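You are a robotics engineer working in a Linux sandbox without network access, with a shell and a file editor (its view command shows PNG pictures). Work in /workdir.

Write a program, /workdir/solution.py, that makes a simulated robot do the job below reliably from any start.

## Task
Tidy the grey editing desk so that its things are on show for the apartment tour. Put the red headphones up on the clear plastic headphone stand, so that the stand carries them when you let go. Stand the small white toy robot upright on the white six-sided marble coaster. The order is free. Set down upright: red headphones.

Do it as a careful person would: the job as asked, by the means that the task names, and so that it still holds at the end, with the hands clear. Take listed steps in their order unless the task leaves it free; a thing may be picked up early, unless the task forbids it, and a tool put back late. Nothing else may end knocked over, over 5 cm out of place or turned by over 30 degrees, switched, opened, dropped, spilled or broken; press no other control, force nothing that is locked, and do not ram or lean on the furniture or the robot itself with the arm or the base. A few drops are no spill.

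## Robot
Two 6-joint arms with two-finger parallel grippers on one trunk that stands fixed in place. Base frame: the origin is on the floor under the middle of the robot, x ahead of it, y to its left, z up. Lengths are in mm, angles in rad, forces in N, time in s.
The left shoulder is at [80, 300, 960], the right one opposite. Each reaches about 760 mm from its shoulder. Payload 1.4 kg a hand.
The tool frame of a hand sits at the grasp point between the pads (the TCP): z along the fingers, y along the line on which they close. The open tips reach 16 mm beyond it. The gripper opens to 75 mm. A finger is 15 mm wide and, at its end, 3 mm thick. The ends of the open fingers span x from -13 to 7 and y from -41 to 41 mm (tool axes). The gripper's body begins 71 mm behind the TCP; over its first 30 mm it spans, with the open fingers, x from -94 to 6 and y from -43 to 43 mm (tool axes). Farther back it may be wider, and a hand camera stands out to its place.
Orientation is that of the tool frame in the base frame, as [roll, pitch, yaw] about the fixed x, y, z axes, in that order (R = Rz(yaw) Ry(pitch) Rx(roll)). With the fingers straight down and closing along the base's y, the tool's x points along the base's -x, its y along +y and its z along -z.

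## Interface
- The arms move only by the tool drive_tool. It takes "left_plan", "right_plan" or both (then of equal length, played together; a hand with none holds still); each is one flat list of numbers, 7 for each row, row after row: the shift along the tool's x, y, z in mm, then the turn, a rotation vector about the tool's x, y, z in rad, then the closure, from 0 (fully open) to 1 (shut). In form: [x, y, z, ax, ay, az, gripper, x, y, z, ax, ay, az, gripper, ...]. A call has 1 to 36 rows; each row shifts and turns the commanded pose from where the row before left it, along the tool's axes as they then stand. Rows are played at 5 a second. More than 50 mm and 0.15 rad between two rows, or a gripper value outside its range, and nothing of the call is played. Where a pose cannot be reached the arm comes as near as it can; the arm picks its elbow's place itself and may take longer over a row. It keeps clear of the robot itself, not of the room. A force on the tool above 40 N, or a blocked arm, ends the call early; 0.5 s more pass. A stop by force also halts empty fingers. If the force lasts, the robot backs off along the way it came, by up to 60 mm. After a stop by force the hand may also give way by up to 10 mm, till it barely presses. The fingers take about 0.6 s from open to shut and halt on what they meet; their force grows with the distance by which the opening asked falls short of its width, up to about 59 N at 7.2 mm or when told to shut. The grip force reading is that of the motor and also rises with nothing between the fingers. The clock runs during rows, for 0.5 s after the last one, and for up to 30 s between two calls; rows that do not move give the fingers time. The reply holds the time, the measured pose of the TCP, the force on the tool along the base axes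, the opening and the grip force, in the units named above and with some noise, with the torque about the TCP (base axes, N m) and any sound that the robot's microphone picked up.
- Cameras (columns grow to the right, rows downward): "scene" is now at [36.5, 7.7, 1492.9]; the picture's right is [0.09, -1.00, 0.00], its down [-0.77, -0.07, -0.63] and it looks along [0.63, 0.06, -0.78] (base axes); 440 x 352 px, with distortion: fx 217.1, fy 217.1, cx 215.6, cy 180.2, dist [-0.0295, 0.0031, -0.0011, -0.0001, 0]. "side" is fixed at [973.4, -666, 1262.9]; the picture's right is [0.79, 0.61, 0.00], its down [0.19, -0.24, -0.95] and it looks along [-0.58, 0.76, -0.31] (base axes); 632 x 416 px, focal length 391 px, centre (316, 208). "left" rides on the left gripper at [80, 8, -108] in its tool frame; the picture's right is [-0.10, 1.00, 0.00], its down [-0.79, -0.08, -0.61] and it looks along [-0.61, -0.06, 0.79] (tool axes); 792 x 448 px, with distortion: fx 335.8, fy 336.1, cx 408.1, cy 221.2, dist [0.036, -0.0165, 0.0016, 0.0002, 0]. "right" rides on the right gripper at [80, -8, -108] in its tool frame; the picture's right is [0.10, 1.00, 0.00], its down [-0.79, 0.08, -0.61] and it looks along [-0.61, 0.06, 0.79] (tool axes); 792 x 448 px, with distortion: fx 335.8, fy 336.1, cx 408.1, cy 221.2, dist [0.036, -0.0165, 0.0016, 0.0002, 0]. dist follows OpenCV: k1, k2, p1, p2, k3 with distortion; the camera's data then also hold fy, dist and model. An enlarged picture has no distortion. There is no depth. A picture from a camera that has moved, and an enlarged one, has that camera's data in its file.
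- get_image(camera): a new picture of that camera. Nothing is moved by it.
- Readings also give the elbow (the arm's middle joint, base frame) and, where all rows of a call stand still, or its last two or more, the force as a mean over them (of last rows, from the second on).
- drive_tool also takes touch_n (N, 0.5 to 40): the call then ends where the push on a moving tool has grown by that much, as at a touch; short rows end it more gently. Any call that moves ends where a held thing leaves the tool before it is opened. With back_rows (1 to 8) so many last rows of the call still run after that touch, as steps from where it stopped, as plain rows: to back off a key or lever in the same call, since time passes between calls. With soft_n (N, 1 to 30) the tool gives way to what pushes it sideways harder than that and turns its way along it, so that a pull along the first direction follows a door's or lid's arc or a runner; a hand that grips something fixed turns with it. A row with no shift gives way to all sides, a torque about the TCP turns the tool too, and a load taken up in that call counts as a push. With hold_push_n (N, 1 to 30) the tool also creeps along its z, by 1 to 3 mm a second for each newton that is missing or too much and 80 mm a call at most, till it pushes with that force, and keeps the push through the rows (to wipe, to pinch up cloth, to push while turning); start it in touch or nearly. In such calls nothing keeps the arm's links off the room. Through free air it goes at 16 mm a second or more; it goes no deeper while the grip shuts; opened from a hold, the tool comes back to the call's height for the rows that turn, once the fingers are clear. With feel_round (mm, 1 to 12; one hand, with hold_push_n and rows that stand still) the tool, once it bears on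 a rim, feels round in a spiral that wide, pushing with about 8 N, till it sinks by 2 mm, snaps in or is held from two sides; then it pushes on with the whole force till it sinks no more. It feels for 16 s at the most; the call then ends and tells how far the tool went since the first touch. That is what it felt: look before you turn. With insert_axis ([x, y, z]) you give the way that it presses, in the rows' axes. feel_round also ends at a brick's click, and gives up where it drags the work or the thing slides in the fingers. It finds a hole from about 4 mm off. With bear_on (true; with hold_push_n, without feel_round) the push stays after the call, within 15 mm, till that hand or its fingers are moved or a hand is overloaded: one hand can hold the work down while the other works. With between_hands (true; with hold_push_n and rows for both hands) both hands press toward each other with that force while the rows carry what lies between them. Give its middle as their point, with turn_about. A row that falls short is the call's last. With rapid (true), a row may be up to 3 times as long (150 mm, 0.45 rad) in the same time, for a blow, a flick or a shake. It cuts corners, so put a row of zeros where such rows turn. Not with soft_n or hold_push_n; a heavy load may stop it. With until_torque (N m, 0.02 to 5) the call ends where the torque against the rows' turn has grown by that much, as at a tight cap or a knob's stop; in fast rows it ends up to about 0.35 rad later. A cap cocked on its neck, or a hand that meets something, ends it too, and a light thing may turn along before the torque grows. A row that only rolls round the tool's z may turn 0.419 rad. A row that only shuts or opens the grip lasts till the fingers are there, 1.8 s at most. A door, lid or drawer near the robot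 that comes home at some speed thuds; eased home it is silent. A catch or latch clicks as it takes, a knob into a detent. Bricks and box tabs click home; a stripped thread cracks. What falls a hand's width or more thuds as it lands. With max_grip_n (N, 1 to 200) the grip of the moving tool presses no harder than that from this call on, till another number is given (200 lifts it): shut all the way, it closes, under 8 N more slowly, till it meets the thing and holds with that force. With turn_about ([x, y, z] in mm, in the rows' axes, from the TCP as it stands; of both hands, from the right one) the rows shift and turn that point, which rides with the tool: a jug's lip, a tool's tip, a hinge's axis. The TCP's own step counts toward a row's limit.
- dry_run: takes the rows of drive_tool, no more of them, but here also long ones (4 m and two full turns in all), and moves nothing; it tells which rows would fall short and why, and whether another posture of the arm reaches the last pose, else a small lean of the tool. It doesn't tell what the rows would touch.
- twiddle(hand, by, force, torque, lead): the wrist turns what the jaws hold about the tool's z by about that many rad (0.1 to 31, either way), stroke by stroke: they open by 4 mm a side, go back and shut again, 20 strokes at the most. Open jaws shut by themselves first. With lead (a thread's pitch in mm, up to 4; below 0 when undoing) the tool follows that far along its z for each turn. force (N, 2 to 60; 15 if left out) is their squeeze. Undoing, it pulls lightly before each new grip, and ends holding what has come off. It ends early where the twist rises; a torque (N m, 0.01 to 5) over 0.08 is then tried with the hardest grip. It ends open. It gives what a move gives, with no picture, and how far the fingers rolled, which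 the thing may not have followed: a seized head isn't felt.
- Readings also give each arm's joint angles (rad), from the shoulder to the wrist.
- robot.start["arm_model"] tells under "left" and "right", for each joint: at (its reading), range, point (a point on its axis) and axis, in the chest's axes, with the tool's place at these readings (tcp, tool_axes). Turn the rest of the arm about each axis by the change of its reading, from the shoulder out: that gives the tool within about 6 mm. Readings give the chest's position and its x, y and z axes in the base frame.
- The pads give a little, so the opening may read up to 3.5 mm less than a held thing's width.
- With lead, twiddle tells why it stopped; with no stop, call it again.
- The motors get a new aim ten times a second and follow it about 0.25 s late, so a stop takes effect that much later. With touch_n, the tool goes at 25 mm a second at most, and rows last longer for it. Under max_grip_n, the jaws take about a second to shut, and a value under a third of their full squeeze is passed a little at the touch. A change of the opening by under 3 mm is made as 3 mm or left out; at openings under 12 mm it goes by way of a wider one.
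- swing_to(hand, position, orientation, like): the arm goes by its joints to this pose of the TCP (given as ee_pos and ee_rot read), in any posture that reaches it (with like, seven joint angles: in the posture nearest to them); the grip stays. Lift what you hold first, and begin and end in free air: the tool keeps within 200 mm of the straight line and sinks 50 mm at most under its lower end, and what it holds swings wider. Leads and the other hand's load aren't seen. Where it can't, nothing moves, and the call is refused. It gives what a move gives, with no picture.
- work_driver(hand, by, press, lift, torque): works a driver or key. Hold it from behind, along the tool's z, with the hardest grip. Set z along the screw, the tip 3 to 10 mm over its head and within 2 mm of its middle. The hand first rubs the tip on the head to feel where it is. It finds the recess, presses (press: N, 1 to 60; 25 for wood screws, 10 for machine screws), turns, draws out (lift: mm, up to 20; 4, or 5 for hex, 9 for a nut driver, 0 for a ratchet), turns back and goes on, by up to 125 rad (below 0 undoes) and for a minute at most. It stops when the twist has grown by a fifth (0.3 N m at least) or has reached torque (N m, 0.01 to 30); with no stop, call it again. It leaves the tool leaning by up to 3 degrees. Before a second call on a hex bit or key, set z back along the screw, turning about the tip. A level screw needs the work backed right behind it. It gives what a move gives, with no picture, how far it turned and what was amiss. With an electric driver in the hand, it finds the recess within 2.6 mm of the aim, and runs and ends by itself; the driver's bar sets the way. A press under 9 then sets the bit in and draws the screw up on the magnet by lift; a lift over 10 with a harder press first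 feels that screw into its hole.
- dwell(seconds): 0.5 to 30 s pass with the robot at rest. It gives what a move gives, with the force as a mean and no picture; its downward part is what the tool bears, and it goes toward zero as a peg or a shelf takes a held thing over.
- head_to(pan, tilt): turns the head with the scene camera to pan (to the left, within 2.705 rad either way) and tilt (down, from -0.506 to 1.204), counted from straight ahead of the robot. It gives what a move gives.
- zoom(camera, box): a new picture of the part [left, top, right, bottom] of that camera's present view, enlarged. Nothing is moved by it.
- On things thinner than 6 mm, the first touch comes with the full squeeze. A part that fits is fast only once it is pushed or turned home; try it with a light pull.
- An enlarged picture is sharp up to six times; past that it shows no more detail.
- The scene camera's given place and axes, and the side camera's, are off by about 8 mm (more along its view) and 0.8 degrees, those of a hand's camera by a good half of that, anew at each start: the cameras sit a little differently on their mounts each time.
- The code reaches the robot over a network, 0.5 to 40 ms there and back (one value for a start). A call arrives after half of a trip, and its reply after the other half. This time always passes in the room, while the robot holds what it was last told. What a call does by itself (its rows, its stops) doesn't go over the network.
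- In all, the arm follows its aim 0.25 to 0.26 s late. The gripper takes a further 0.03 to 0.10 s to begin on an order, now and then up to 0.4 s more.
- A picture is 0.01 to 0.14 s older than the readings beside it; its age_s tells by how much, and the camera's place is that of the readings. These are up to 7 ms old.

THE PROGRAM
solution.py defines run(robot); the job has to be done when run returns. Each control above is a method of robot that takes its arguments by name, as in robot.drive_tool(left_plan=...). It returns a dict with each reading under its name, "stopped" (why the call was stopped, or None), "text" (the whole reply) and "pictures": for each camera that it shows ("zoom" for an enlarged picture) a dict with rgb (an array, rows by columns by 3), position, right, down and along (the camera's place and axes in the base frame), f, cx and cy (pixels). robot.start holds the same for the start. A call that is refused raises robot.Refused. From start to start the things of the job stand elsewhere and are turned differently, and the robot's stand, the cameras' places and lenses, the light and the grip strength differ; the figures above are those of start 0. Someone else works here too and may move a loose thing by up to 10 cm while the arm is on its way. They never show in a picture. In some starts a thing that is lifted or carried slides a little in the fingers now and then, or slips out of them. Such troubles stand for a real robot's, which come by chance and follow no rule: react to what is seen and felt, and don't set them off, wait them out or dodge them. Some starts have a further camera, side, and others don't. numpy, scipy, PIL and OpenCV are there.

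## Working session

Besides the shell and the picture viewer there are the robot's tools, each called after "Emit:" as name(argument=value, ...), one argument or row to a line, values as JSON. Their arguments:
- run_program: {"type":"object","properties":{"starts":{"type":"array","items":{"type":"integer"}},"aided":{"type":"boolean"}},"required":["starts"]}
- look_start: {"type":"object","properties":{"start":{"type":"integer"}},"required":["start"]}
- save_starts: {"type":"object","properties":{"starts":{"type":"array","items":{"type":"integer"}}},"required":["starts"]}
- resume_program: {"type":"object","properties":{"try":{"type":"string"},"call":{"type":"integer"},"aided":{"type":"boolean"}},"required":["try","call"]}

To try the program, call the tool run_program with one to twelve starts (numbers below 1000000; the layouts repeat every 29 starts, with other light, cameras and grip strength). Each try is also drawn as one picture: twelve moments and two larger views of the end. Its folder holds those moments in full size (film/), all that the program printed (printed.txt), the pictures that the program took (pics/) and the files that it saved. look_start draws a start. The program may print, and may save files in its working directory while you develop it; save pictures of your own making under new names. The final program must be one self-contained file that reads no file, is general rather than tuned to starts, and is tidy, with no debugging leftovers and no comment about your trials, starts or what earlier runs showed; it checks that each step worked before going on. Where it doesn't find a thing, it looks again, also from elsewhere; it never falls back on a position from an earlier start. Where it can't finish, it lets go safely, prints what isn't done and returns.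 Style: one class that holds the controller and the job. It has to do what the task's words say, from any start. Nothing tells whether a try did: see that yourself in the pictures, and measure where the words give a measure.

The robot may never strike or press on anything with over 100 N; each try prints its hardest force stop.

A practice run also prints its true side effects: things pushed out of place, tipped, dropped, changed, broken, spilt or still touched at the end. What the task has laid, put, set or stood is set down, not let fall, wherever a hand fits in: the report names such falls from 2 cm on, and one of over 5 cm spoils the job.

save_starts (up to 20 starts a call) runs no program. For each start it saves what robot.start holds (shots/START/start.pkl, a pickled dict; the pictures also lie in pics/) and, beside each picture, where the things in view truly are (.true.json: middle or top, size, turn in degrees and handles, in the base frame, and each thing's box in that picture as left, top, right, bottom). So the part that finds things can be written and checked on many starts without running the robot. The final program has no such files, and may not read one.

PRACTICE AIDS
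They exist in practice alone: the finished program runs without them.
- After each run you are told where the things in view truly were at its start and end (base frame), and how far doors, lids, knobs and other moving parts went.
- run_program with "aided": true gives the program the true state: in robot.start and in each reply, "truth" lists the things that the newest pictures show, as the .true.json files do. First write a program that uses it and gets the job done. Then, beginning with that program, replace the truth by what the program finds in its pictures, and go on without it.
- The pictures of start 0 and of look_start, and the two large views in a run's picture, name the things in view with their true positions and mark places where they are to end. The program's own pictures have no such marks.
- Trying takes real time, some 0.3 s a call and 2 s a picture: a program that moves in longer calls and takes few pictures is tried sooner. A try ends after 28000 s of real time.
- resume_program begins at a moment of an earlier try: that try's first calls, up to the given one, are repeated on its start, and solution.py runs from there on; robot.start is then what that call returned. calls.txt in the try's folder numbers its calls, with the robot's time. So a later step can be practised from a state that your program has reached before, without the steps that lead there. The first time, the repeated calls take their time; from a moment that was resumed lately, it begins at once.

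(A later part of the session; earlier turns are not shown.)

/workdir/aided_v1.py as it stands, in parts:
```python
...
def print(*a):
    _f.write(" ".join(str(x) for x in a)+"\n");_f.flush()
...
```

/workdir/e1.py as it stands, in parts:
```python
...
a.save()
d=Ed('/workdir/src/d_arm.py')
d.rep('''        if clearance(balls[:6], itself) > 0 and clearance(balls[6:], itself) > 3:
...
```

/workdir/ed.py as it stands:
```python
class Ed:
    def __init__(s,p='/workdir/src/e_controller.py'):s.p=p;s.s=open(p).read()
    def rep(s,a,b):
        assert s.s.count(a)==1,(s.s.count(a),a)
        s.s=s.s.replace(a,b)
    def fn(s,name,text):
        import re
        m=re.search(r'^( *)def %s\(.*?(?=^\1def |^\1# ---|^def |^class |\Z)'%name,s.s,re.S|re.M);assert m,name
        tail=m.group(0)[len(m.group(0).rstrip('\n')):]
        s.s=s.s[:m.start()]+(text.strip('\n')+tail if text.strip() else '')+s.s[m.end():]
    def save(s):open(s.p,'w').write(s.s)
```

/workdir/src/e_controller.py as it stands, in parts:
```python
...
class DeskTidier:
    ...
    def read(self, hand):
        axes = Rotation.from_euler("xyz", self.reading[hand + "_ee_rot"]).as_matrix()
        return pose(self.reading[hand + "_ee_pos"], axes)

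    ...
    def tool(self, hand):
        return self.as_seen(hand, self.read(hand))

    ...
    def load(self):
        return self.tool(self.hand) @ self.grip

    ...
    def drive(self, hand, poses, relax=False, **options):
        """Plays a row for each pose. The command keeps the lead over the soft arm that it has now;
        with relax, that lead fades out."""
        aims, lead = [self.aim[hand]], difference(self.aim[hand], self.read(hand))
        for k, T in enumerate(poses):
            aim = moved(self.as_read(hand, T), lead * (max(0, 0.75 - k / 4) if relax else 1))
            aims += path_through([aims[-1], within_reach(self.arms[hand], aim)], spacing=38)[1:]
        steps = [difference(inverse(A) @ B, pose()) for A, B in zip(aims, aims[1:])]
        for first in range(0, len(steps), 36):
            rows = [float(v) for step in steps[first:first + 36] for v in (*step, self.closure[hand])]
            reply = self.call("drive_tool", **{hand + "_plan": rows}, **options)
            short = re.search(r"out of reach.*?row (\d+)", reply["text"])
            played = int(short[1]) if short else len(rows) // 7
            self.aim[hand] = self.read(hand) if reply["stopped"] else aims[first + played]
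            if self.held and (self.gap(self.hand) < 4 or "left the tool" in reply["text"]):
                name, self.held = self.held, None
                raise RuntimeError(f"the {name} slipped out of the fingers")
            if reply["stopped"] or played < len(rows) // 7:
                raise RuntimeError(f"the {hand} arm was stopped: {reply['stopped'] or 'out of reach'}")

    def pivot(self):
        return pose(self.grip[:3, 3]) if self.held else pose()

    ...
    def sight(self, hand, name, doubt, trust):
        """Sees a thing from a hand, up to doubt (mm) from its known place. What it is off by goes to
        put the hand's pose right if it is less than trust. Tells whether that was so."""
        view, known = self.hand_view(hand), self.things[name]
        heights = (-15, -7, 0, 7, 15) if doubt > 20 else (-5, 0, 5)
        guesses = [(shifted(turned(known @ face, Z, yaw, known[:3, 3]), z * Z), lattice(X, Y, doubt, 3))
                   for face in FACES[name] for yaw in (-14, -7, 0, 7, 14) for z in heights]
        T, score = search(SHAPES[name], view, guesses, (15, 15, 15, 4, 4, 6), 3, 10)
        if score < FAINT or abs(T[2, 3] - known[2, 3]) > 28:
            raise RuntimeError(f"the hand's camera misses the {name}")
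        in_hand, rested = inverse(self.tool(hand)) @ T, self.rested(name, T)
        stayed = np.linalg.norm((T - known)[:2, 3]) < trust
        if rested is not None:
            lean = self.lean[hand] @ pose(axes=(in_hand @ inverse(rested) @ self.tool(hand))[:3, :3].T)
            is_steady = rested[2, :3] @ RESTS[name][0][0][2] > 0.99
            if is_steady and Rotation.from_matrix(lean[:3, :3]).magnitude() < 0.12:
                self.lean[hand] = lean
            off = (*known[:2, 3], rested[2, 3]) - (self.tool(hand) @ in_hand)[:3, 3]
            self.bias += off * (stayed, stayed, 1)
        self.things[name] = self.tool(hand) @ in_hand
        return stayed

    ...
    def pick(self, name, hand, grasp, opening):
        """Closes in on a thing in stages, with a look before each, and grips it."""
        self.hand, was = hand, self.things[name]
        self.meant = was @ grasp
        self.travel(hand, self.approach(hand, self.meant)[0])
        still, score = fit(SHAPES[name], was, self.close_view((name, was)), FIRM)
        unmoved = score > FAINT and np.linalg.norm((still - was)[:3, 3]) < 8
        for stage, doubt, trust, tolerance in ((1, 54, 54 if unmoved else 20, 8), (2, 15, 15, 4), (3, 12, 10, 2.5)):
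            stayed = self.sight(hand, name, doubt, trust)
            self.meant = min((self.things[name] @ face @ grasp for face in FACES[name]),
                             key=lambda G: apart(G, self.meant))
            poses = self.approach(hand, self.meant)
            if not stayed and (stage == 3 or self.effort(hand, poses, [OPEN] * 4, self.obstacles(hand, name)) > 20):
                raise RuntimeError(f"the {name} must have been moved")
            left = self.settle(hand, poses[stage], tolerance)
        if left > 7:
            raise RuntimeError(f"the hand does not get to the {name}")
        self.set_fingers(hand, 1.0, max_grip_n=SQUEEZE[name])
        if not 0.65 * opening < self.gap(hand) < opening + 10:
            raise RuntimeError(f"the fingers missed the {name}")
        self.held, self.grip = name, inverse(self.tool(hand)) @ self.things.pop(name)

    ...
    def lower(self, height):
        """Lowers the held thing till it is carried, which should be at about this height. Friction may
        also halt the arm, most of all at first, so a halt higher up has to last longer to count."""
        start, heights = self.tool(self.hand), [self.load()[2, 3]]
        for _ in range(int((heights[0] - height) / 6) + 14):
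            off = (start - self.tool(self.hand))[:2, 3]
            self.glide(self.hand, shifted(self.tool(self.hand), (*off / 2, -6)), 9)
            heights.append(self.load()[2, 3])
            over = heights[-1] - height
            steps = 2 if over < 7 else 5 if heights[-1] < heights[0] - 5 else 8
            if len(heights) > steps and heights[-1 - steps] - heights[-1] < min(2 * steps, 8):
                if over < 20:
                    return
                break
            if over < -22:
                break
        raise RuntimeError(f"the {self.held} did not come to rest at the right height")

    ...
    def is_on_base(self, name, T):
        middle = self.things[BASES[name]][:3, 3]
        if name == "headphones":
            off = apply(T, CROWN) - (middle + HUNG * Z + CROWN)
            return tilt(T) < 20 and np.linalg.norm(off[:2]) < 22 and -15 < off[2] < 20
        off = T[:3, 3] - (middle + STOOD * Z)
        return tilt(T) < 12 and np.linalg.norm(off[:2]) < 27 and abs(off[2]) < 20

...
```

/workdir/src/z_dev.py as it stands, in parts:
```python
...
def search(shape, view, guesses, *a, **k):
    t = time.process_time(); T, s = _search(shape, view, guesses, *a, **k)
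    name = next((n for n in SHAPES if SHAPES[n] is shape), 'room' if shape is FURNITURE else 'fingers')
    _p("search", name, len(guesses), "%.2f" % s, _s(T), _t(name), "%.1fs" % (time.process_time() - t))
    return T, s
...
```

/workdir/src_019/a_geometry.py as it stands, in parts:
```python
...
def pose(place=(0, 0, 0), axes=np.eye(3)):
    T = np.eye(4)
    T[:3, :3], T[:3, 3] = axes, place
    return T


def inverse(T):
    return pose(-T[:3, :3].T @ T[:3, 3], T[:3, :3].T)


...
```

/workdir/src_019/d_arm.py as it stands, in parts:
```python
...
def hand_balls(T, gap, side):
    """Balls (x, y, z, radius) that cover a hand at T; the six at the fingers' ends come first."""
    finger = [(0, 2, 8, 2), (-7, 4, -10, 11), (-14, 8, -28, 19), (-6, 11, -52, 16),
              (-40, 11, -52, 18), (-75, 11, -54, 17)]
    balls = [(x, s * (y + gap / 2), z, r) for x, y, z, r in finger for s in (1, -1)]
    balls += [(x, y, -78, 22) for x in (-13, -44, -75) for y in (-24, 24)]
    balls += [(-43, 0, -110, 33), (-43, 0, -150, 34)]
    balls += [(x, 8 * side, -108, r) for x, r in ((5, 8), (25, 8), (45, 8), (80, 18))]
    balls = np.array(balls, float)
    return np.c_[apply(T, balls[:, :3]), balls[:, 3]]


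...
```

```bash
cd /workdir; cat > st6.py <<'P'
import glob,re,sys,numpy as np,collections
np.set_printoptions(precision=2,suppress=True,linewidth=200)
R=collections.defaultdict(list)
vec=lambda s:np.array(s.split(),float)
for d in sorted(sum((glob.glob('runs/%s_*'%p) for p in sys.argv[1:]),[])):
    try:L=open(d+'/dev.txt').read().split('\n')
    except: continue
    tgt=None;z=None;held=None;first=False;who=None
    for i,l in enumerate(L):
        if m:=re.search(r'search room \d+ ([\d.]+) \[(.*?)\] yaw (\S+) tilt (\S+)',l):R['room score'].append(float(m[1]));R['room z'].append(vec(m[2])[2]);R['room x'].append(vec(m[2])[0]);R['room y'].append(vec(m[2])[1]);R['room yaw'].append(float(m[3]))
        if m:=re.search(r'search fingers \d+ ([\d.]+) \[(.*?)\]',l):R['fingers score'].append(float(m[1]));R['fingers xy'].append(np.linalg.norm(vec(m[2])[:2]))
        if m:=re.search(r'sight (\w+) (\w+) (\d+)',l):who=m[2];first=int(m[3])>40
        if who and (m:=re.search(r'search %s \d+ ([\d.]+) \[(.*?)\] yaw \S+ tilt (\S+)'%who,l)):
            R['sight score',who,first].append(float(m[1]))
            if first and float(m[1])>.5 and (who!='toy' or float(m[3])<45):R['sight tilt',who].append(abs(float(m[3])-101*(who!='toy')))
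            who=None
        if m:=re.search(r'bias \[(.*?)\] lean \[(.*?)\]',l):R['lean'].append(np.linalg.norm(vec(m[2])));R['bias xy'].append(np.linalg.norm(vec(m[1])[:2]));R['bias z'].append(vec(m[1])[2])
        if m:=re.search(r'lower ([\d.]+)',l):tgt=float(m[1])
        if m:=re.search(r'load \[(.*?)\].*tilt ([\d.]+)',l):z=vec(m[1])[2]
        if tgt and re.search(r'^ *\d+ +(watch|let_go)',l):R['over','toy' if tgt<860 else 'hp'].append(z-tgt);tgt=None
        if m:=re.search(r'is_on_base (\w+)',l):held=m[1]
        if m:=re.search(r'-> True off \[(.*?)\]',l):R['on xy',held].append(np.linalg.norm(vec(m[1])[:2]));R['on z',held].append(vec(m[1])[2])
        if m:=re.search(r'search (stand|coaster|headphones|toy) (54|18|180|72) ([\d.]+)',l):
            if int(l.split()[0])<14 and (m[1],m[2])!=('stand','18'):R['first',m[1]].append(float(m[3]))
for k in sorted(R,key=str):print(str(k).ljust(40),len(R[k]),np.percentile(R[k],[0,2,10,50,90,98,100]))
P
python st6.py 015 017 019 023
```

```text
('first', 'coaster')                     38 [0.95 0.95 0.95 0.96 0.97 0.97 0.97]
('first', 'headphones')                  38 [0.7  0.71 0.72 0.75 0.77 0.78 0.79]
('first', 'stand')                       38 [0.8  0.8  0.83 0.87 0.9  0.92 0.92]
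('first', 'toy')                         38 [0.72 0.72 0.74 0.78 0.79 0.8  0.81]
('on xy', 'headphones')                  114 [ 0.1   0.23  0.93  2.7   8.82 11.68 14.96]
('on xy', 'toy')                         106 [ 0.32  0.73  3.36  6.3  13.57 17.43 21.28]
('on z', 'headphones')                   114 [-5.3  -1.37  0.53  1.8   3.5   4.7   5.9 ]
('on z', 'toy')                          106 [-3.9  -3.19 -2.7  -1.25  4.45 10.78 15.3 ]
('over', 'hp')                           38 [-4.69 -3.63 -0.93  1.27  3.61 30.23 98.98]
('over', 'toy')                          47 [-3.19 -2.77 -0.72  3.71  7.75 14.58 15.25]
('sight score', 'headphones', False)     90 [0.   0.2  0.49 0.56 0.61 0.62 0.63]
('sight score', 'headphones', True)      47 [0.47 0.48 0.59 0.65 0.68 0.69 0.69]
('sight score', 'toy', False)            116 [0.25 0.58 0.64 0.73 0.77 0.79 0.8 ]
('sight score', 'toy', True)             68 [0.32 0.33 0.58 0.74 0.79 0.8  0.81]
('sight tilt', 'headphones')             44 [0.   0.09 0.1  0.95 2.8  3.3  3.3 ]
('sight tilt', 'toy')                    41 [0.1  0.26 0.5  2.3  4.1  4.6  5.  ]
bias xy                                  307 [ 0.8   3.08  5.83 14.44 33.32 37.85 40.75]
bias z                                   307 [-21.2  -12.26  -9.48  -0.5    4.44   9.76  12.7 ]
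fingers score                            321 [0.46 0.52 0.59 0.68 0.72 0.74 0.77]
fingers xy                               321 [1.   1.34 1.81 3.91 7.86 8.99 9.62]
lean                                     307 [0.   0.1  0.8  2.19 3.76 4.3  5.18]
room score                               38 [0.66 0.67 0.69 0.74 0.76 0.77 0.77]
room x                                   38 [-13.4  -13.1   -9.14   8.75  46.96  81.68  85.9 ]
room y                                   38 [-49.   -39.97 -34.94  -6.8   17.08  33.06  37.5 ]
room yaw                                 38 [-46.   -45.26 -45.   -44.5  -44.   -43.74 -43.  ]
room z                                   38 [-11.7  -10.52  -8.6   -2.     5.54   7.87  10.9 ]
```

```bash
cd /workdir; grep -h -E -- '-> True off' /dev/null; for f in runs/{015,017,019,021,022,023}_*/dev.txt; do awk -v f=$f '/lower [0-9]/{t=$NF} /load \[/{l=$0} /(watch|let_go)$/{ if(t){ s=l; sub(/.*load \[ */,"",s); sub(/\].*/,"",s); split(s,a," "); if (a[3]-t>9) print f,$1,t,a[3]-t; t=0}}' $f; done; n=$(grep -n 'force on the tool' runs/023_start14/dev.txt | head -1 | cut -d: -f1); sed -n "$((n-22)),$((n+6))p" runs/023_start14/dev.txt | grep -v -E 'search fingers' | sed 's/  */ /g; s/\[ /[/g' | cut -c1-190
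```

```text
runs/015_start201/dev.txt 450 795.0 10.5
runs/017_start211/dev.txt 242 819.977518458476 14.5225
runs/017_start27/dev.txt 61 905.5197508012266 98.9802
runs/023_start0/dev.txt 155 817.556180146588 12.2438
runs/023_start13/dev.txt 118 818.7454351616565 15.2546
123 plan toy
123 -> left g4 stop None
123 pick toy left 53
123 travel left
124 drive left 19 t=144 [349.4 162.7 914.7] F [4.1, 0.9, 1.4] gap 74.9 
125 sight left toy 54 54
126 search toy 50 0.68 [347.2 129.8 774.2] yaw 1 tilt 86.7 TRUE [336. 134. 779.] yaw 2 tilt 86 0.6s
126 -> [347.3 135.8 779. ] yaw 1 tilt 86.7 bias [11.5 3.2 -1.3] lean [-0.4 0.8 0.9] mount 0.67
127 drive left 7 t=147 [349.5 177.6 855.3] F [2.5, -1.0, 2.2] gap 74.9 
127 sight left toy 15 15
128 search toy 30 0.65 [348.8 137.4 777.8] yaw 1 tilt 86.4 TRUE [336. 134. 779.] yaw 2 tilt 86 0.4s
128 -> [347.3 135.8 779. ] yaw 1 tilt 86.4 bias [9.9 1.6 -0.1] lean [-0.4 0.8 0.9] mount 0.67
129 drive left 4 t=149 [349.3 173.2 827.7] F [-2.0, 1.8, 7.9] gap 74.9 
130 drive left 1 t=149 [350.6 172.9 826.3] F [-2.7, 1.3, 11.1] gap 74.5 
131 drive left 1 t=150 [350.7 172.7 825.4] F [-8.0, 1.4, 13.9] gap 74.5 
132 drive left 1 t=151 [350.8 173.1 824.6] F [-7.5, 3.1, 16.4] gap 74.5 
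132 sight left toy 12 10
133 search toy 30 0.61 [346.6 133.9 777.6] yaw 1 tilt 85.9 TRUE [336. 134. 779.] yaw 2 tilt 86 0.4s
133 -> [347.3 135.8 779. ] yaw 1 tilt 85.9 bias [10.5 3.5 1.3] lean [-0.4 0.8 0.9] mount 0.67
134 drive left 4 t=153 [348.7 180.2 818.2] F [0.6, -1.1, 2.6] gap 74.9 !!! ['stops so far: 1, the hardest at 45 N', 'stopped in row 4 (left hand): the force on the tool passed its limit at 4
134 XX pick the left arm was stopped: stopped in row 4 (left hand): the force on the tool passed its limit at 45 N (the readings are from after the stop); the commanded pose is now the measu
134 survey toy
134 clear_hands
135 drive left 7 t=155 [350.7 185.3 885. ] F [-0.6, -1.1, -2.3] gap 74.9 !!! ['stops so far: 1, the hardest at 45 N']
135 travel left
136 drive left 19 t=159 [344.5 333.4 975.2] F [1.4, -1.0, 0.9] gap 74.9 !!! ['stops so far: 1, the hardest at 45 N']
```

```bash
cd /workdir; python - <<'P'
import pickle,numpy as np,glob
L=pickle.load(open('runs/023_start14/log.pkl','rb'))
for i in (126,128,129,130,131,133):
    c,k,r,_=L[i];print(i+1,r['left_ee_pos'],np.degrees(r['left_ee_rot']).round(),r['left_joint angles'],r['left_ft_force'],r['left_moment'])
print([ (t['name'],t['centre']) for t in L[132][2]['truth']][:8])
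fs=sorted(glob.glob('runs/023_start14/pics/*_left.png'));print([f[-12:] for f in fs])
P
```

```text
127 [338.0, 174.4, 856.6] [177. -11. -87.] [0.182, 0.202, 0.0, 2.162, 0.782, 1.381, 1.796] [2.5, -1.0, 2.2] [0.06, 0.02, 0.0]
129 [339.4, 171.6, 827.8] [177. -11. -87.] [0.188, 0.278, 0.0, 2.206, 0.665, 1.379, 1.813] [-2.0, 1.8, 7.9] [0.54, -0.41, 0.25]
130 [340.7, 171.3, 826.4] [177. -10. -86.] [0.194, 0.278, 0.0, 2.208, 0.656, 1.386, 1.826] [-2.7, 1.3, 11.1] [1.1, -0.86, 0.46]
131 [340.8, 171.1, 825.5] [177. -10. -86.] [0.195, 0.281, 0.0, 2.208, 0.653, 1.391, 1.829] [-8.0, 1.4, 13.9] [1.33, -1.12, 0.74]
132 [340.9, 171.5, 824.7] [177. -10. -86.] [0.201, 0.283, 0.0, 2.208, 0.653, 1.398, 1.831] [-7.5, 3.1, 16.4] [1.61, -1.35, 0.81]
134 [338.2, 176.7, 816.9] [177.  -6. -85.] [0.22, 0.288, 0.0, 2.217, 0.653, 1.464, 1.874] [0.6, -1.1, 2.6] [0.08, 0.02, 0.07]
[('red headphones', [617.0, -241.0, 904.0]), ('headphone stand', [618.0, -242.0, 880.0]), ('toy robot', [336.0, 134.0, 779.0]), ('marble coaster', [673.0, -92.0, 765.0]), ('power adapter', [472.0, 348.0, 771.0]), ('wide video plug', [273.0, 416.0, 764.0]), ('wide video plug', [343.0, 432.0, 764.0]), ('video cable', [390.0, 434.0, 763.0])]
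['000_left.png', '073_left.png', '076_left.png', '079_left.png', '086_left.png', '146_left.png', '148_left.png', '153_left.png', '165_left.png', '167_left.png', '169_left.png', '178_left.png', '181_left.png', '184_left.png', '188_left.png', '191_left.png', '194_left.png', '197_left.png', '204_left.png']
```

```bash
cd /workdir; cat > st7.py <<'P'
import glob,pickle,numpy as np
np.set_printoptions(precision=2,suppress=True,linewidth=200)
R={0:[],1:[]};big=[]
for d in sorted(sum((glob.glob('runs/%s_*'%p) for p in '015 017 019 021 022 023'.split()),[])):
    L=pickle.load(open(d+'/log.pkl','rb'))
    for i,(c,k,r,_) in enumerate(L):
        if c!='drive_tool':continue
        h='left' if 'left_plan' in k else 'right'
        held=int(k[h+'_plan'][-1]>.9);F=np.linalg.norm(r[h+'_ft_force']);M=np.linalg.norm(r[h+'_moment'])
        R[held].append((F,M))
        if F>19 or M>(1.1 if held else .6):big.append('%s:%d h%d F%.0f M%.1f'%(d[5:],i+1,held,F,M))
for k in R:print(k,len(R[k]));print(np.percentile(R[k],[50,90,99,99.8,100],axis=0).T)
print(len(big),big[:60])
P
python st7.py
```

```text
0 1162
[[ 4.55  8.9  12.96 15.53 18.3 ]
 [ 0.09  0.13  0.2   1.31  2.25]]
1 1860
[[ 4.77  9.96 15.52 18.22 19.33]
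 [ 0.18  0.29  0.42  0.52  0.61]]
6 ['019_start0:82 h1 F19 M0.1', '023_start13:121 h0 F6 M1.0', '023_start14:129 h0 F8 M0.7', '023_start14:130 h0 F11 M1.5', '023_start14:131 h0 F16 M1.9', '023_start14:132 h0 F18 M2.3']
```

```bash
cd /workdir; awk '$1>=84 && $1<=123' runs/023_start13/dev.txt | grep -E 'drive|bias|-> (left|right) g|search toy 17|lower' | sed 's/  */ /g; s/\[ /[/g' | cut -c1-185; python - <<'P'
import pickle,numpy as np,glob
L=pickle.load(open('runs/023_start13/log.pkl','rb'))
for i in range(113,122):
    c,k,r,_=L[i]
    if c=='drive_tool':print(i+1,r['left_ee_pos'],np.degrees(r['left_ee_rot']).round(),r['left_ft_force'],r['left_moment'])
P
```

```text
 84 -> left g4 stop None
 85 drive left 12 t=91 [387.5 48.1 924. ] F [-4.3, 4.1, -3.1] gap 75.1 
 87 -> [388.7 48.9 779. ] yaw 59 tilt 89.6 bias [14.5 -12.7 -1.3] lean [-1.4 2.1 2.7] mount 0.71
 88 drive left 9 t=94 [418.6 23.6 854. ] F [1.6, -0.3, 0.9] gap 75.1 
 89 -> [388.7 48.9 779. ] yaw -120 tilt 85.9 bias [17.1 -11.7 -0.6] lean [-1.4 2.1 2.7] mount 0.73
 90 drive left 3 t=95 [417.4 27.9 820.5] F [-9.0, 5.7, 0.1] gap 75.1 
 91 -> [388.7 48.9 779. ] yaw -120 tilt 85.7 bias [16.8 -12.9 0.5] lean [-1.4 2.1 2.7] mount 0.73
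 92 drive left 4 t=97 [410. 36.9 778.9] F [6.8, -5.8, 0.6] gap 75.1 
 93 drive left 1 t=98 [412.3 35.8 781.3] F [5.2, -4.3, -2.3] gap 75.1 
 94 drive left 1 t=98 [412.3 34.8 784.9] F [10.2, -8.4, -2.0] gap 75.1 
 95 drive left 4 t=101 [413.2 34.7 786.2] F [-0.6, 1.4, 0.8] gap 52.5 
 96 drive left 4 t=102 [414.7 33.6 812.2] F [0.3, 0.1, -2.7] gap 52.5 load [390.2 47.8 805.1] yaw -120 tilt 85.9 TRUE [377. 68. 805.] yaw -120 tilt 86 
 98 search toy 17 0.57 [389.9 48.6 805.7] yaw -119 tilt 86.6 TRUE [377. 68. 805.] yaw -120 tilt 86 0.3s
 99 drive left 7 t=105 [490.9 -23.7 843.8] F [-2.2, -0.3, -1.9] gap 52.5 load [472.9 -10.8 824. ] yaw -124 tilt 57.3 TRUE [456. 9. 819.] yaw -127 tilt 58 
101 search toy 17 0.56 [472.4 -11.1 823.8] yaw -126 tilt 59.9 TRUE [456. 9. 819.] yaw -127 tilt 58 0.3s
102 drive left 7 t=107 [569. -77. 877.6] F [4.3, -2.7, 0.1] gap 52.5 load [561.8 -71.7 848.9] yaw -135 tilt 28.1 TRUE [546. -53. 838.] yaw -136 tilt 27 
104 search toy 17 0.53 [561.4 -70.8 849.2] yaw -135 tilt 25.9 TRUE [546. -53. 838.] yaw -136 tilt 27 0.3s
105 drive left 6 t=110 [630.5 -120.2 892.3] F [-6.1, 3.4, -0.8] gap 52.5 load [633.3 -122.7 862.5] yaw -142 tilt 0.8 TRUE [620. -108. 848.] yaw -144 tilt 1 
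107 search toy 17 0.59 [633.4 -123.1 862.6] yaw -141 tilt 1.4 TRUE [620. -108. 848.] yaw -144 tilt 1 0.3s
108 drive left 3 t=111 [634.1 -122.6 868.3] F [-7.0, 4.0, 2.0] gap 52.5 load [637.4 -126.3 838.8] yaw -140 tilt 0.3 TRUE [625. -111. 825.] yaw -144 tilt 1 
110 search toy 17 0.58 [637.3 -126.1 839.2] yaw -141 tilt 2.6 TRUE [625. -111. 825.] yaw -144 tilt 1 0.3s
110 lower 818.7454351616565
111 drive left 1 t=112 [634.2 -122.4 863.1] F [-2.4, 1.2, 1.7] gap 52.5 load [637.4 -125.8 833.8] yaw -141 tilt 1.8 TRUE [625. -111. 819.] yaw -144 tilt 1 
112 drive left 1 t=113 [635. -123.8 863.1] F [-4.4, 3.8, 2.9] gap 52.5 load [638.6 -127.5 833.9] yaw -141 tilt 2.7 TRUE [627. -112. 820.] yaw -144 tilt 2 
113 drive left 1 t=114 [636.2 -123.5 862.9] F [-5.3, 3.1, 2.8] gap 52.5 load [640.2 -127.4 833.8] yaw -141 tilt 3.5 TRUE [628. -113. 820.] yaw -144 tilt 2 
114 drive left 1 t=114 [637.5 -124.6 863. ] F [-4.2, 2.0, 3.3] gap 52.5 load [641.9 -128.8 834. ] yaw -141 tilt 4.6 TRUE [630. -114. 820.] yaw -144 tilt 4 
115 drive left 1 t=115 [638.2 -125.2 863.1] F [-3.2, 1.3, 3.8] gap 52.5 load [643. -129.7 834.2] yaw -141 tilt 5.4 TRUE [631. -115. 820.] yaw -144 tilt 4 
116 drive left 1 t=116 [638.4 -125.7 863.1] F [0.4, -0.2, 3.8] gap 52.5 load [643.5 -130.4 834.3] yaw -141 tilt 6.3 TRUE [632. -115. 821.] yaw -144 tilt 5 
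117 drive left 1 t=116 [638.2 -125.7 863. ] F [0.5, -0.5, 4.4] gap 52.5 load [643.8 -130.7 834.3] yaw -141 tilt 7.4 TRUE [633. -116. 821.] yaw -144 tilt 6 
118 drive left 1 t=117 [637.4 -125.2 862.6] F [-0.9, -0.2, 4.8] gap 52.5 load [643.3 -130.5 834. ] yaw -141 tilt 8.2 TRUE [632. -116. 821.] yaw -143 tilt 7 
120 search toy 17 0.57 [643.7 -131.1 834.3] yaw -140 tilt 7.0 TRUE [632. -116. 821.] yaw -143 tilt 7 0.3s
121 drive left 4 t=119 [635.9 -124.4 857. ] F [-0.5, 0.1, 6.1] gap 74.7 
122 drive left 8 t=121 [587.7 -70.3 880.1] F [4.2, -2.8, -2.2] gap 74.7 
123 drive left 20 t=126 [343.3 313.7 978.9] F [1.0, -1.8, -2.3] gap 74.7 
114 [620.7, -111.7, 862.5] [-171.   82.  137.] [-4.2, 2.0, 3.3] [0.13, 0.08, -0.01]
115 [621.4, -112.3, 862.6] [-172.   83.  136.] [-3.2, 1.3, 3.8] [0.12, 0.16, -0.01]
116 [621.6, -112.8, 862.6] [-173.   84.  135.] [0.4, -0.2, 3.8] [0.05, 0.12, 0.03]
117 [621.4, -112.8, 862.5] [-175.   85.  133.] [0.5, -0.5, 4.4] [0.11, 0.15, 0.03]
118 [620.6, -112.3, 862.1] [-177.   86.  131.] [-0.9, -0.2, 4.8] [0.11, 0.18, 0.01]
121 [619.1, -111.5, 856.5] [-173.   84.  135.] [-0.5, 0.1, 6.1] [0.76, 0.6, 0.04]
122 [570.9, -57.4, 879.6] [-172.   84.  136.] [4.2, -2.8, -2.2] [0.01, 0.07, 0.09]
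```

```bash
cd /workdir; cat > e2.py <<'P'
from ed import Ed
e=Ed()
e.rep('''        heights = (-15, -7, 0, 7, 15) if doubt > 20 else (-5, 0, 5)
''','''        heights = range(-42, 43, 7) if doubt > 20 else (-5, 0, 5)
''')
e.rep("abs(T[2, 3] - known[2, 3]) > 28","abs(T[2, 3] - known[2, 3]) > heights[-1] + 15")
e.rep("((1, 54, 54 if unmoved else 20, 8),","((1, 66, 70 if unmoved else 20, 8),")
e.rep("magnitude() < 0.12","magnitude() < 0.16")
e.rep('''                raise RuntimeError(f"the {hand} arm was stopped: {reply['stopped'] or 'out of reach'}")
''','''                raise RuntimeError(f"the {hand} arm was stopped: {reply['stopped'] or 'out of reach'}")
            if np.linalg.norm(reply[hand + "_moment"]) > 1.2:
                raise RuntimeError(f"the {hand} hand has met something")
''')
e.rep('''                if over < 20:
                    return
                break
''','''                if over > 28:
                    break
                self.drive(self.hand, [self.tool(self.hand)] * 4, relax=True)
                return
''')
e.rep("            if over < -22:","            if over < -28:")
e.rep("range(int((heights[0] - height) / 6) + 14)","range(int((heights[0] - height) / 6) + 16)")
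e.rep("np.linalg.norm(off[:2]) < 27 and abs(off[2]) < 20","np.linalg.norm(off[:2]) < 27 and abs(off[2]) < 30")
e.save()
e=Ed('/workdir/src/d_arm.py')
e.rep('''(-40, 11, -52, 18), (-75, 11, -54, 17)]''','''(-40, 11, -52, 18), (-75, 11, -54, 17), (-85, 18, -48, 8), (1, 18, -48, 8)]''')
e.save()
P
python e2.py; grep -n "def rested" -A8 src/e_controller.py; cat mc2.py | head -40
```

```text
238:    def rested(self, name, T):
239-        """The resting pose that is close to this pose, or None."""
240-        for axes, height, _ in RESTS[name]:
241-            up, place = T[:3, :3] @ axes[2], self.grounded(name, T[None, :3, 3])[0] + height * Z
242-            if up[2] > math.cos(math.radians(9)) and abs(place[2] - T[2, 3]) < 22:
243-                return pose(place, Rotation.from_rotvec(np.cross(up, Z)).as_matrix() @ T[:3, :3])
244-        return None
245-
246-    def without_others(self, view, name, near=None):
from mock import *
import collections
from multiprocessing import Pool
what=sys.argv[1];N_=int(sys.argv[2])
def one(seed):
    rng=np.random.default_rng(seed)
    while True:
        n=int(rng.integers(29));m=M(n)
        if what=='toy':m.things['headphones']=pose(m.things['stand'][:3,3]+HUNG*Z,turn(Z,80))
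        a,b=m.things[what][:3,3],m.things[BASES[what]][:3,3]
        p=a+rng.uniform(0,1)**2*(b-a)+rng.normal(0,110 if what=='toy' else 60,3)
        k=rng.choice(range(1,9),p=[.35,.35]+[.05]*6) if what=='toy' else rng.integers(2)
        axes,height,_=RESTS[what][k if what=='toy' else 0]
        T=pose(m.grounded(what,p[None])[0]+height*Z,turn(Z,rng.uniform(0,360))@axes)
        P=apply(T,np.concatenate([p[0] for p in SHAPES[what]]));r=apply(inverse(m.room),P);c=apply(inverse(m.room),T[:3,3])
        if c[1]<DESK_FRONT+20 or c[0]>DESK_END-20 or c[1]>720:continue
        if c[2]>850 and (c[1]<RISER_FRONT+15 or c[0]>RISER_END-15):continue
        others=as_obstacles([(FURNITURE[1:]+FARTHER_FURNITURE,m.room)]+[(SHAPES[o],X_) for o,X_ in m.things.items() if o!=what])
        if clearance(np.c_[P+(0,0,5),np.zeros(len(P))],others)<0:continue
        break
    m.things[what]=T;t=time.time()
    try:m.job(what)
    except RuntimeError as e:m.out+=' !! %s'%e
    bad='!!' in m.out or 'NOGOAL' in m.out
    return c,apply(inverse(m.room),apply(T,40*Z)),k,bad,m.out,time.time()-t
with Pool(2) as pool:R_=pool.map(one,range(N_),1)
im=np.full((650,900,3),255,np.uint8);px=lambda p:(int(p[0]+100),int(800-p[1]))
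for pts,*_ in FURNITURE+FARTHER_FURNITURE:cv2.polylines(im,[cv2.convexHull(np.array([px(p) for p in pts]))],True,(150,150,150))
for c,h,k,bad,out,t in R_:
    col=(0,0,255) if bad and 'no hand' in out else (255,0,255) if bad else (0,160,255) if 'STOP' in out else (0,160,0)
    cv2.arrowedLine(im,px(2*c-h),px(h),col,1 if k>2 else 2,cv2.LINE_AA,tipLength=.25)
cv2.imwrite('v/cover.png',im)
print('bad',np.mean([r[3] for r in R_]),'stop',np.mean(['STOP' in r[4] for r in R_]),'time',np.mean([r[5] for r in R_]),max(r[5] for r in R_))
for i,r in enumerate(R_):
    if r[3] and 'no hand' not in r[4]:print(i,r[0],r[4][-200:])
```

```bash
cd /workdir; cat > e2.py <<'P'
from ed import Ed
e=Ed()
e.rep('''        in_hand, rested = inverse(self.tool(hand)) @ T, self.rested(name, T)
        stayed = np.linalg.norm((T - known)[:2, 3]) < trust
''','''        stayed, in_hand = np.linalg.norm((T - known)[:2, 3]) < trust, inverse(self.tool(hand)) @ T
        rested = self.rested(name, pose((*(known if stayed else T)[:2, 3], known[2, 3]), T[:3, :3]))
''')
e.rep('''            off = (*known[:2, 3], rested[2, 3]) - (self.tool(hand) @ in_hand)[:3, 3]
            self.bias += off * (stayed, stayed, 1)
''','''            self.bias += (rested - self.tool(hand) @ in_hand)[:3, 3] * (stayed, stayed, 1)
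''')
e.save()
P
python e2.py; export OMP_NUM_THREADS=1 OPENBLAS_NUM_THREADS=1; python mock.py > v/mock_new.txt; grep -c . v/mock_new.txt; grep -E '!!|NOGOAL' v/mock_new.txt | cut -c1-200; sed -E 's/^([0-9]+) (toy|hea) +(\w+ \w+).*cost ([0-9.]+) az (-?[0-9]+) off ([0-9]+).*/\1:\3,\4,\6/' v/mock_new.txt | tr '\n' ' '; timeout 450 python mc2.py toy 120
```

```text
58
0:right g0,1.7,0 0:left g4,3.2,15 1:right g0,0.8,0 1:left g0,0.5,0 2:right g3,2.1,0 2:left g0,0.6,0 3:right g3,0.9,0 3:left g4,1.9,0 4:right g0,1.0,0 4:left g0,0.3,0 5:right g3,0.9,0 5:left g2,0.4,0 6:right g0,4.6,0 6:left g0,0.2,0 7:right g3,2.5,0 7:left g0,0.4,0 8:right g0,2.0,0 8:left g0,0.3,0 9:right g3,4.6,0 9:left g0,0.4,0 10:right g3,3.0,0 10:left g0,0.4,0 11:right g3,2.4,0 11:left g0,0.4,0 12:right g3,1.9,0 12:left g0,0.4,0 13:right g0,1.2,0 13:left g0,0.3,0 14:right g0,3.2,0 14:left g2,3.2,0 15:right g3,4.0,0 15:left g0,0.5,0 16:right g3,2.8,0 16:left g0,0.3,0 17:right g3,2.0,0 17:left g0,0.7,0 18:right g0,2.9,0 18:left g0,0.4,0 19:right g3,2.0,0 19:left g0,0.2,0 20:right g3,0.8,0 20:left g4,2.9,16 21:right g10,1.9,0 21:left g0,0.3,0 22:right g3,2.7,0 22:left g4,1.3,0 23:right g0,2.5,0 23:left g0,0.5,0 24:right g3,3.2,0 24:left g0,0.3,0 25:right g3,1.8,0 25:left g0,0.4,0 26:right g0,0.9,0 26:left g0,0.3,0 27:right g3,14.0,10 27:left g0,0.3,0 28:right g3,2.9,0 28:left g0,0.3,0 bad 0.30833333333333335 stop 0.5416666666666666 time 3.9382784763971963 13.293254137039185
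78 [505.2 237.  779. ]  right r1091 STOP 5.3s | 217/217 0.0s NOGOAL
```

```bash
cd /workdir && ./build.sh dev && wc -l src/*.py solution.py && cat build.sh
```

```text
1481 solution.py
   128 src/a_geometry.py
    90 src/b_shapes.py
     6 src/blind.py
    15 src/body.py
   210 src/c_vision.py
   196 src/d_arm.py
     8 src/droptest.py
   785 src/e_controller.py
    23 src/inject.py
    36 src/moved.py
    57 src/z_dev.py
  1481 solution.py
  3035 total
#!/bin/bash
# build.sh [dev]
cd /workdir
python - "$1" <<'P'
import sys,glob
t=[open(f).read().strip('\n') for f in sorted(glob.glob('src/[a-e]_*.py'))]
s=open('src/head.txt').read()+t[0]+'\n\n\n'+'\n\n\n'.join(t[1:])+'\n'
if sys.argv[1]: s+='\n\n'+open('src/z_dev.py').read()
if sys.argv[1] not in('','dev'): s+='\n\n'+open('src/%s.py'%sys.argv[1]).read()
open('solution.py','w').write(s)
P
python -m py_compile solution.py && wc -l solution.py
```

```bash
cd /workdir && cat src/head.txt src/a_geometry.py src/b_shapes.py
```

```text
"""Hangs the red headphones on the clear stand and stands the toy robot on the marble coaster.

Things are found by fitting the edges of simple shapes to the camera pictures. Grasps and routes are
planned with the arms' kinematics, and each step is checked by sight or feel before the next begins.
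Lengths are in mm."""
import contextlib
import functools
import itertools
import math
import re

import cv2
import numpy as np
from scipy.spatial import ConvexHull
from scipy.spatial.transform import Rotation

X, Y, Z = np.eye(3)


# ---------------------------------------------------------------- poses

def turn(axis, degrees):
    return Rotation.from_rotvec(np.radians(degrees) * np.asarray(axis, float)).as_matrix()


def pose(place=(0, 0, 0), axes=np.eye(3)):
    T = np.eye(4)
    T[:3, :3], T[:3, 3] = axes, place
    return T


def inverse(T):
    return pose(-T[:3, :3].T @ T[:3, 3], T[:3, :3].T)


def apply(T, points):
    return np.asarray(points, float) @ T[:3, :3].T + T[:3, 3]


def shifted(T, by):
    return pose(T[:3, 3] + by, T[:3, :3])


def difference(A, B):
    """The shift (mm) and rotation vector (rad) that take pose B to pose A, in base axes."""
    return np.r_[A[:3, 3] - B[:3, 3], Rotation.from_matrix(A[:3, :3] @ B[:3, :3].T).as_rotvec()]


def moved(T, step):
    return pose(T[:3, 3] + step[:3], Rotation.from_rotvec(step[3:]).as_matrix() @ T[:3, :3])


def turned(T, axis, degrees, about):
    R = turn(axis, degrees)
    return pose(about - R @ about, R) @ T


def apart(A, B):
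    """How far apart two poses are in mm, with a turn counted at arm's length."""
    step = difference(A, B)
    return max(np.linalg.norm(step[:3]), 260 * np.linalg.norm(step[3:]))


def between(A, B, share, pivot=np.eye(4)):
    """The pose that share of the way from A to B, on which a pivot riding on them goes straight."""
    return moved(A @ pivot, share * difference(B @ pivot, A @ pivot)) @ inverse(pivot)


def path_through(poses, pivot=np.eye(4), spacing=18):
    path = [poses[0]]
    for A, B in zip(poses, poses[1:]):
        count = int(apart(A, B) / spacing) + 1
        path += [between(A, B, k / count, pivot) for k in range(1, count + 1)]
    return path


def milestones(path):
    return np.cumsum([0] + [apart(A, B) + 1e-6 for A, B in zip(path, path[1:])])


def paced(path, speed):
    """Poses along a path that ease in and out and are at most so many mm apart."""
    along = milestones(path)
    t = np.linspace(0, 1, int(1.35 * along[-1] / speed) + 2)[1:]
    marks = np.interp((t - 0.35 * np.sin(math.tau * t) / math.tau) * along[-1], along, range(len(path)))
    return [between(path[k], path[k + 1], mark - k)
            for mark, k in zip(marks, np.minimum(marks.astype(int), len(path) - 2))]


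def cheapest_first(entries):
    return sorted(entries, key=lambda entry: entry[0])


def heading(v):
    return np.degrees(np.arctan2(v[1], v[0]))


def tilt(T):
    return np.degrees(np.arccos(np.clip(T[2, 2], -1, 1)))


def pointing(azimuth, pitch):
    """Tool axes with the fingers pitched down by so many degrees and closing level."""
    return turn(Z, azimuth) @ turn(Y, 90 + pitch)


# ---------------------------------------------------------------- shapes
# A shape is a list of convex parts: (corners, face planes, look, group).

def part(points, look, group=None):
    points = np.asarray(points, float)
    planes = np.unique(ConvexHull(points).equations.round(3), axis=0)
    return points, planes, look, group or object()


def block(centre, size, rounding=0.0):
    """The corners of a box, with rounded edges if asked for."""
    signs = np.array([(i, j, k) for i in (-1, 1) for j in (-1, 1) for k in (-1, 1)])
    corner = np.asarray(size) / 2 - rounding
    if rounding:
        ways = np.array([(i, j, k) for i in (0, 1) for j in (0, 1) for k in (0, 1)][1:])
        corner = corner + rounding * ways / np.linalg.norm(ways, axis=1)[:, None]
    return centre + (signs[:, None] * np.atleast_2d(corner)).reshape(-1, 3)


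def ring(centre, a, b, count=16):
    """Points round an ellipse with the half axes a and b."""
    t = np.arange(count)[:, None] * 2 * np.pi / count
    return centre + np.cos(t) * a + np.sin(t) * b


def drum(start, end, a, b, count=16):
    return np.r_[ring(start, a, b, count), ring(end, a, b, count)]
def span(xs, ys, zs):
    return np.array([(x, y, z) for x in xs for y in ys for z in zs], float)


def mirrored(parts):
    return [part(points * (side, 1, 1), *rest) for side in (1, -1) for points, *rest in parts]


def headphones_shape():
    """Upright about their middle: x from cup to cup, z up to the top of the band."""
    band = np.array([(0, 100.6, 14.9), (29.9, 99.7, 15), (45.2, 95.6, 15), (63.4, 81.4, 14.9),
                     (79.2, 62.9, 14.9), (88.2, 41.1, 14.7), (91.7, 15.3, 15), (92.7, -3.7, 12.6),
                     (89.8, -31.9, 6.3)])
    spine = band[:, :1] * X + band[:, 1:2] * Z
    outward = np.cross(np.r_[[X], np.gradient(spine, axis=0)[1:]], Y)
    outward *= band[:, 2:] / np.linalg.norm(outward, axis=1)[:, None]
    sections = [ring(c, a, 6.3 * Y, 12) for c, a in zip(spine, outward)]
    parts = [(np.r_[a, b], "band", "band") for a, b in zip(sections, sections[1:])]
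    cup = pose((43.4, 0, -57), turn(Y, 17.9))
    for look, rings in (
            ("shell", [(0, 42.6, 51.9), (12, 42, 51.4), (19.7, 34.5, 43.6), (22.8, 30.4, 34.7)]),
            ("cushion", [(0, 42.6, 51.9), (-7.1, 43.9, 53.5), (-16.1, 40.3, 49.6)]),
            ("recess", [(-16.1, 24, 29.3), (-16.4, 24, 29.3)])):
        points = np.concatenate([ring(x * X, a * Y, b * Z, 20) for x, a, b in rings])
        parts.append((apply(cup, points), look))
    parts += [(block((87.1, y, -12.6), (7.3, 1, 31.1)), "bright") for y in (10.9, -10.9)]
    return mirrored(parts)


def toy_shape():
    """Upright about its middle, facing along -y."""
    return [part(block((0, 0, 27.4), (54.8, 41.9, 42.8), 12), "white"),
            part(block((0, 0, -9.6), (34.6, 26.6, 35.7), 5.9), "white"),
            part(block((0, -13.6, -9.4), (19.4, 0.3, 15.1)), "slate")] + mirrored([
                (block((11, -1.4, -38), (15.9, 31.3, 19.8), 2.6), "white"),
                (drum((11, -22.6, 29), (11, -22.9, 29), 6.3 * X, 6.3 * Z), "slate"),
                (drum((20, 0, 27.3), (30.2, 0, 27.3), 6.6 * Y, 6.6 * Z), "slate"),
                (drum((14, 1.2, 6.7), (27.1, -4.3, -19.3), (0, 3.9, -0.8), (3.6, 0.4, 1.7), 12), "slate")])


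def fingers_shape(gap):
    stations = [(16, -5.2, 6.2, 3.1), (-3.7, -21, 6, 6.1), (-19.1, -30.1, 6.5, 10.7),
                (-54.8, -53.6, 7.6, 24.3)]
    sections = [span((x0, x1), (gap / 2, gap / 2 + thick), (z,)) for z, x0, x1, thick in stations]
    return [part(np.r_[a, b] * (1, side, 1), "plain", side)
            for side in (1, -1) for a, b in zip(sections, sections[1:])]


def upright_slab(a, b, low, high, back):
    return [(*(np.add(end, k * np.array(back))), z) for end in (a, b) for k in (0, 1) for z in (low, high)]


SHAPES = {
    "headphones": headphones_shape(),
    "toy": toy_shape(),
    "stand": [part(block((0, 0, -118), (124, 80, 4.1)), "clear"),
              part(block((0, 0, 115.6), (59, 43.4, 5.8)), "clear"),
              part(block((0, 0, 0), (17.3, 9.3, 230)), "clear")],
    "coaster": [part(drum(5 * Z, 5.5 * Z, 58 * X, 58 * Y, 6), "bright")],
}
# How each thing can rest: its axes, its middle's height, and the turns (degrees) worth trying.
RESTS = {
    "headphones": [(turn(X, 101), 35, range(0, 360, 6))],
    "toy": [(np.eye(3), 48, range(0, 360, 15))]
    + [(turn(X, a), 19, range(0, 360, 10)) for a in (-86, 86)]
    + [(turn(X, 90) @ turn(Z, a), 28, range(0, 360, 12)) for a in (60, 90, 120, -60, -90, -120)],
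    "stand": [(np.eye(3), 120, range(0, 180, 10))],
    "coaster": [(np.eye(3), 5.5, range(0, 60, 10))],
}
LEANS = {"headphones": [(turn(X, a), height, range(0, 360, 10))
                        for a, height in ((85, 47), (65, 69), (45, 88), (20, 108))]}
# The furniture in its own frame: x along the desk, y toward its back, z up from the floor.
DESK, RISER, FOOT = 760, 860, 869
DESK_FRONT, DESK_END, RISER_FRONT, RISER_END = 183, 745, 480, 652
FOOT_MIDDLE, FOOT_RADIUS = (388, 664), 94
PILLAR = 755, -285
FURNITURE = [
    part(span((-720, 754), (DESK_FRONT, 760), (735, DESK)), "plain"),
    part(span((-640, RISER_END), (RISER_FRONT, 753), (850, RISER)), "plain", "riser"),
    part(span((315, RISER_END), (RISER_FRONT, 753), (DESK, 850)), "plain", "riser"),
    part(upright_slab((124, 737), (628.5, 538), 928, 1249.5, (2.4, 6.3)), "black"),
    part(drum((*FOOT_MIDDLE, RISER), (*FOOT_MIDDLE, FOOT - 1), FOOT_RADIUS * X, FOOT_RADIUS * Y, 24), "black"),
    part(span((810, 1121), (222, 591), (758, 778)), "plain"),
]
FARTHER_FURNITURE = [
    part(upright_slab((-400, 545), (105, 735), 922, 1250, (-7, 20)), "black"),
    part(drum((*FOOT_MIDDLE, RISER), (*FOOT_MIDDLE, 1020), 30 * X, 30 * Y, 8), "black"),
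    part(span((530, 630), (595, 670), (RISER, 876)), "black"),
    part(drum((*PILLAR, 0), (*PILLAR, 2000), 296 * X, 296 * Y, 32), "white"),
]
```

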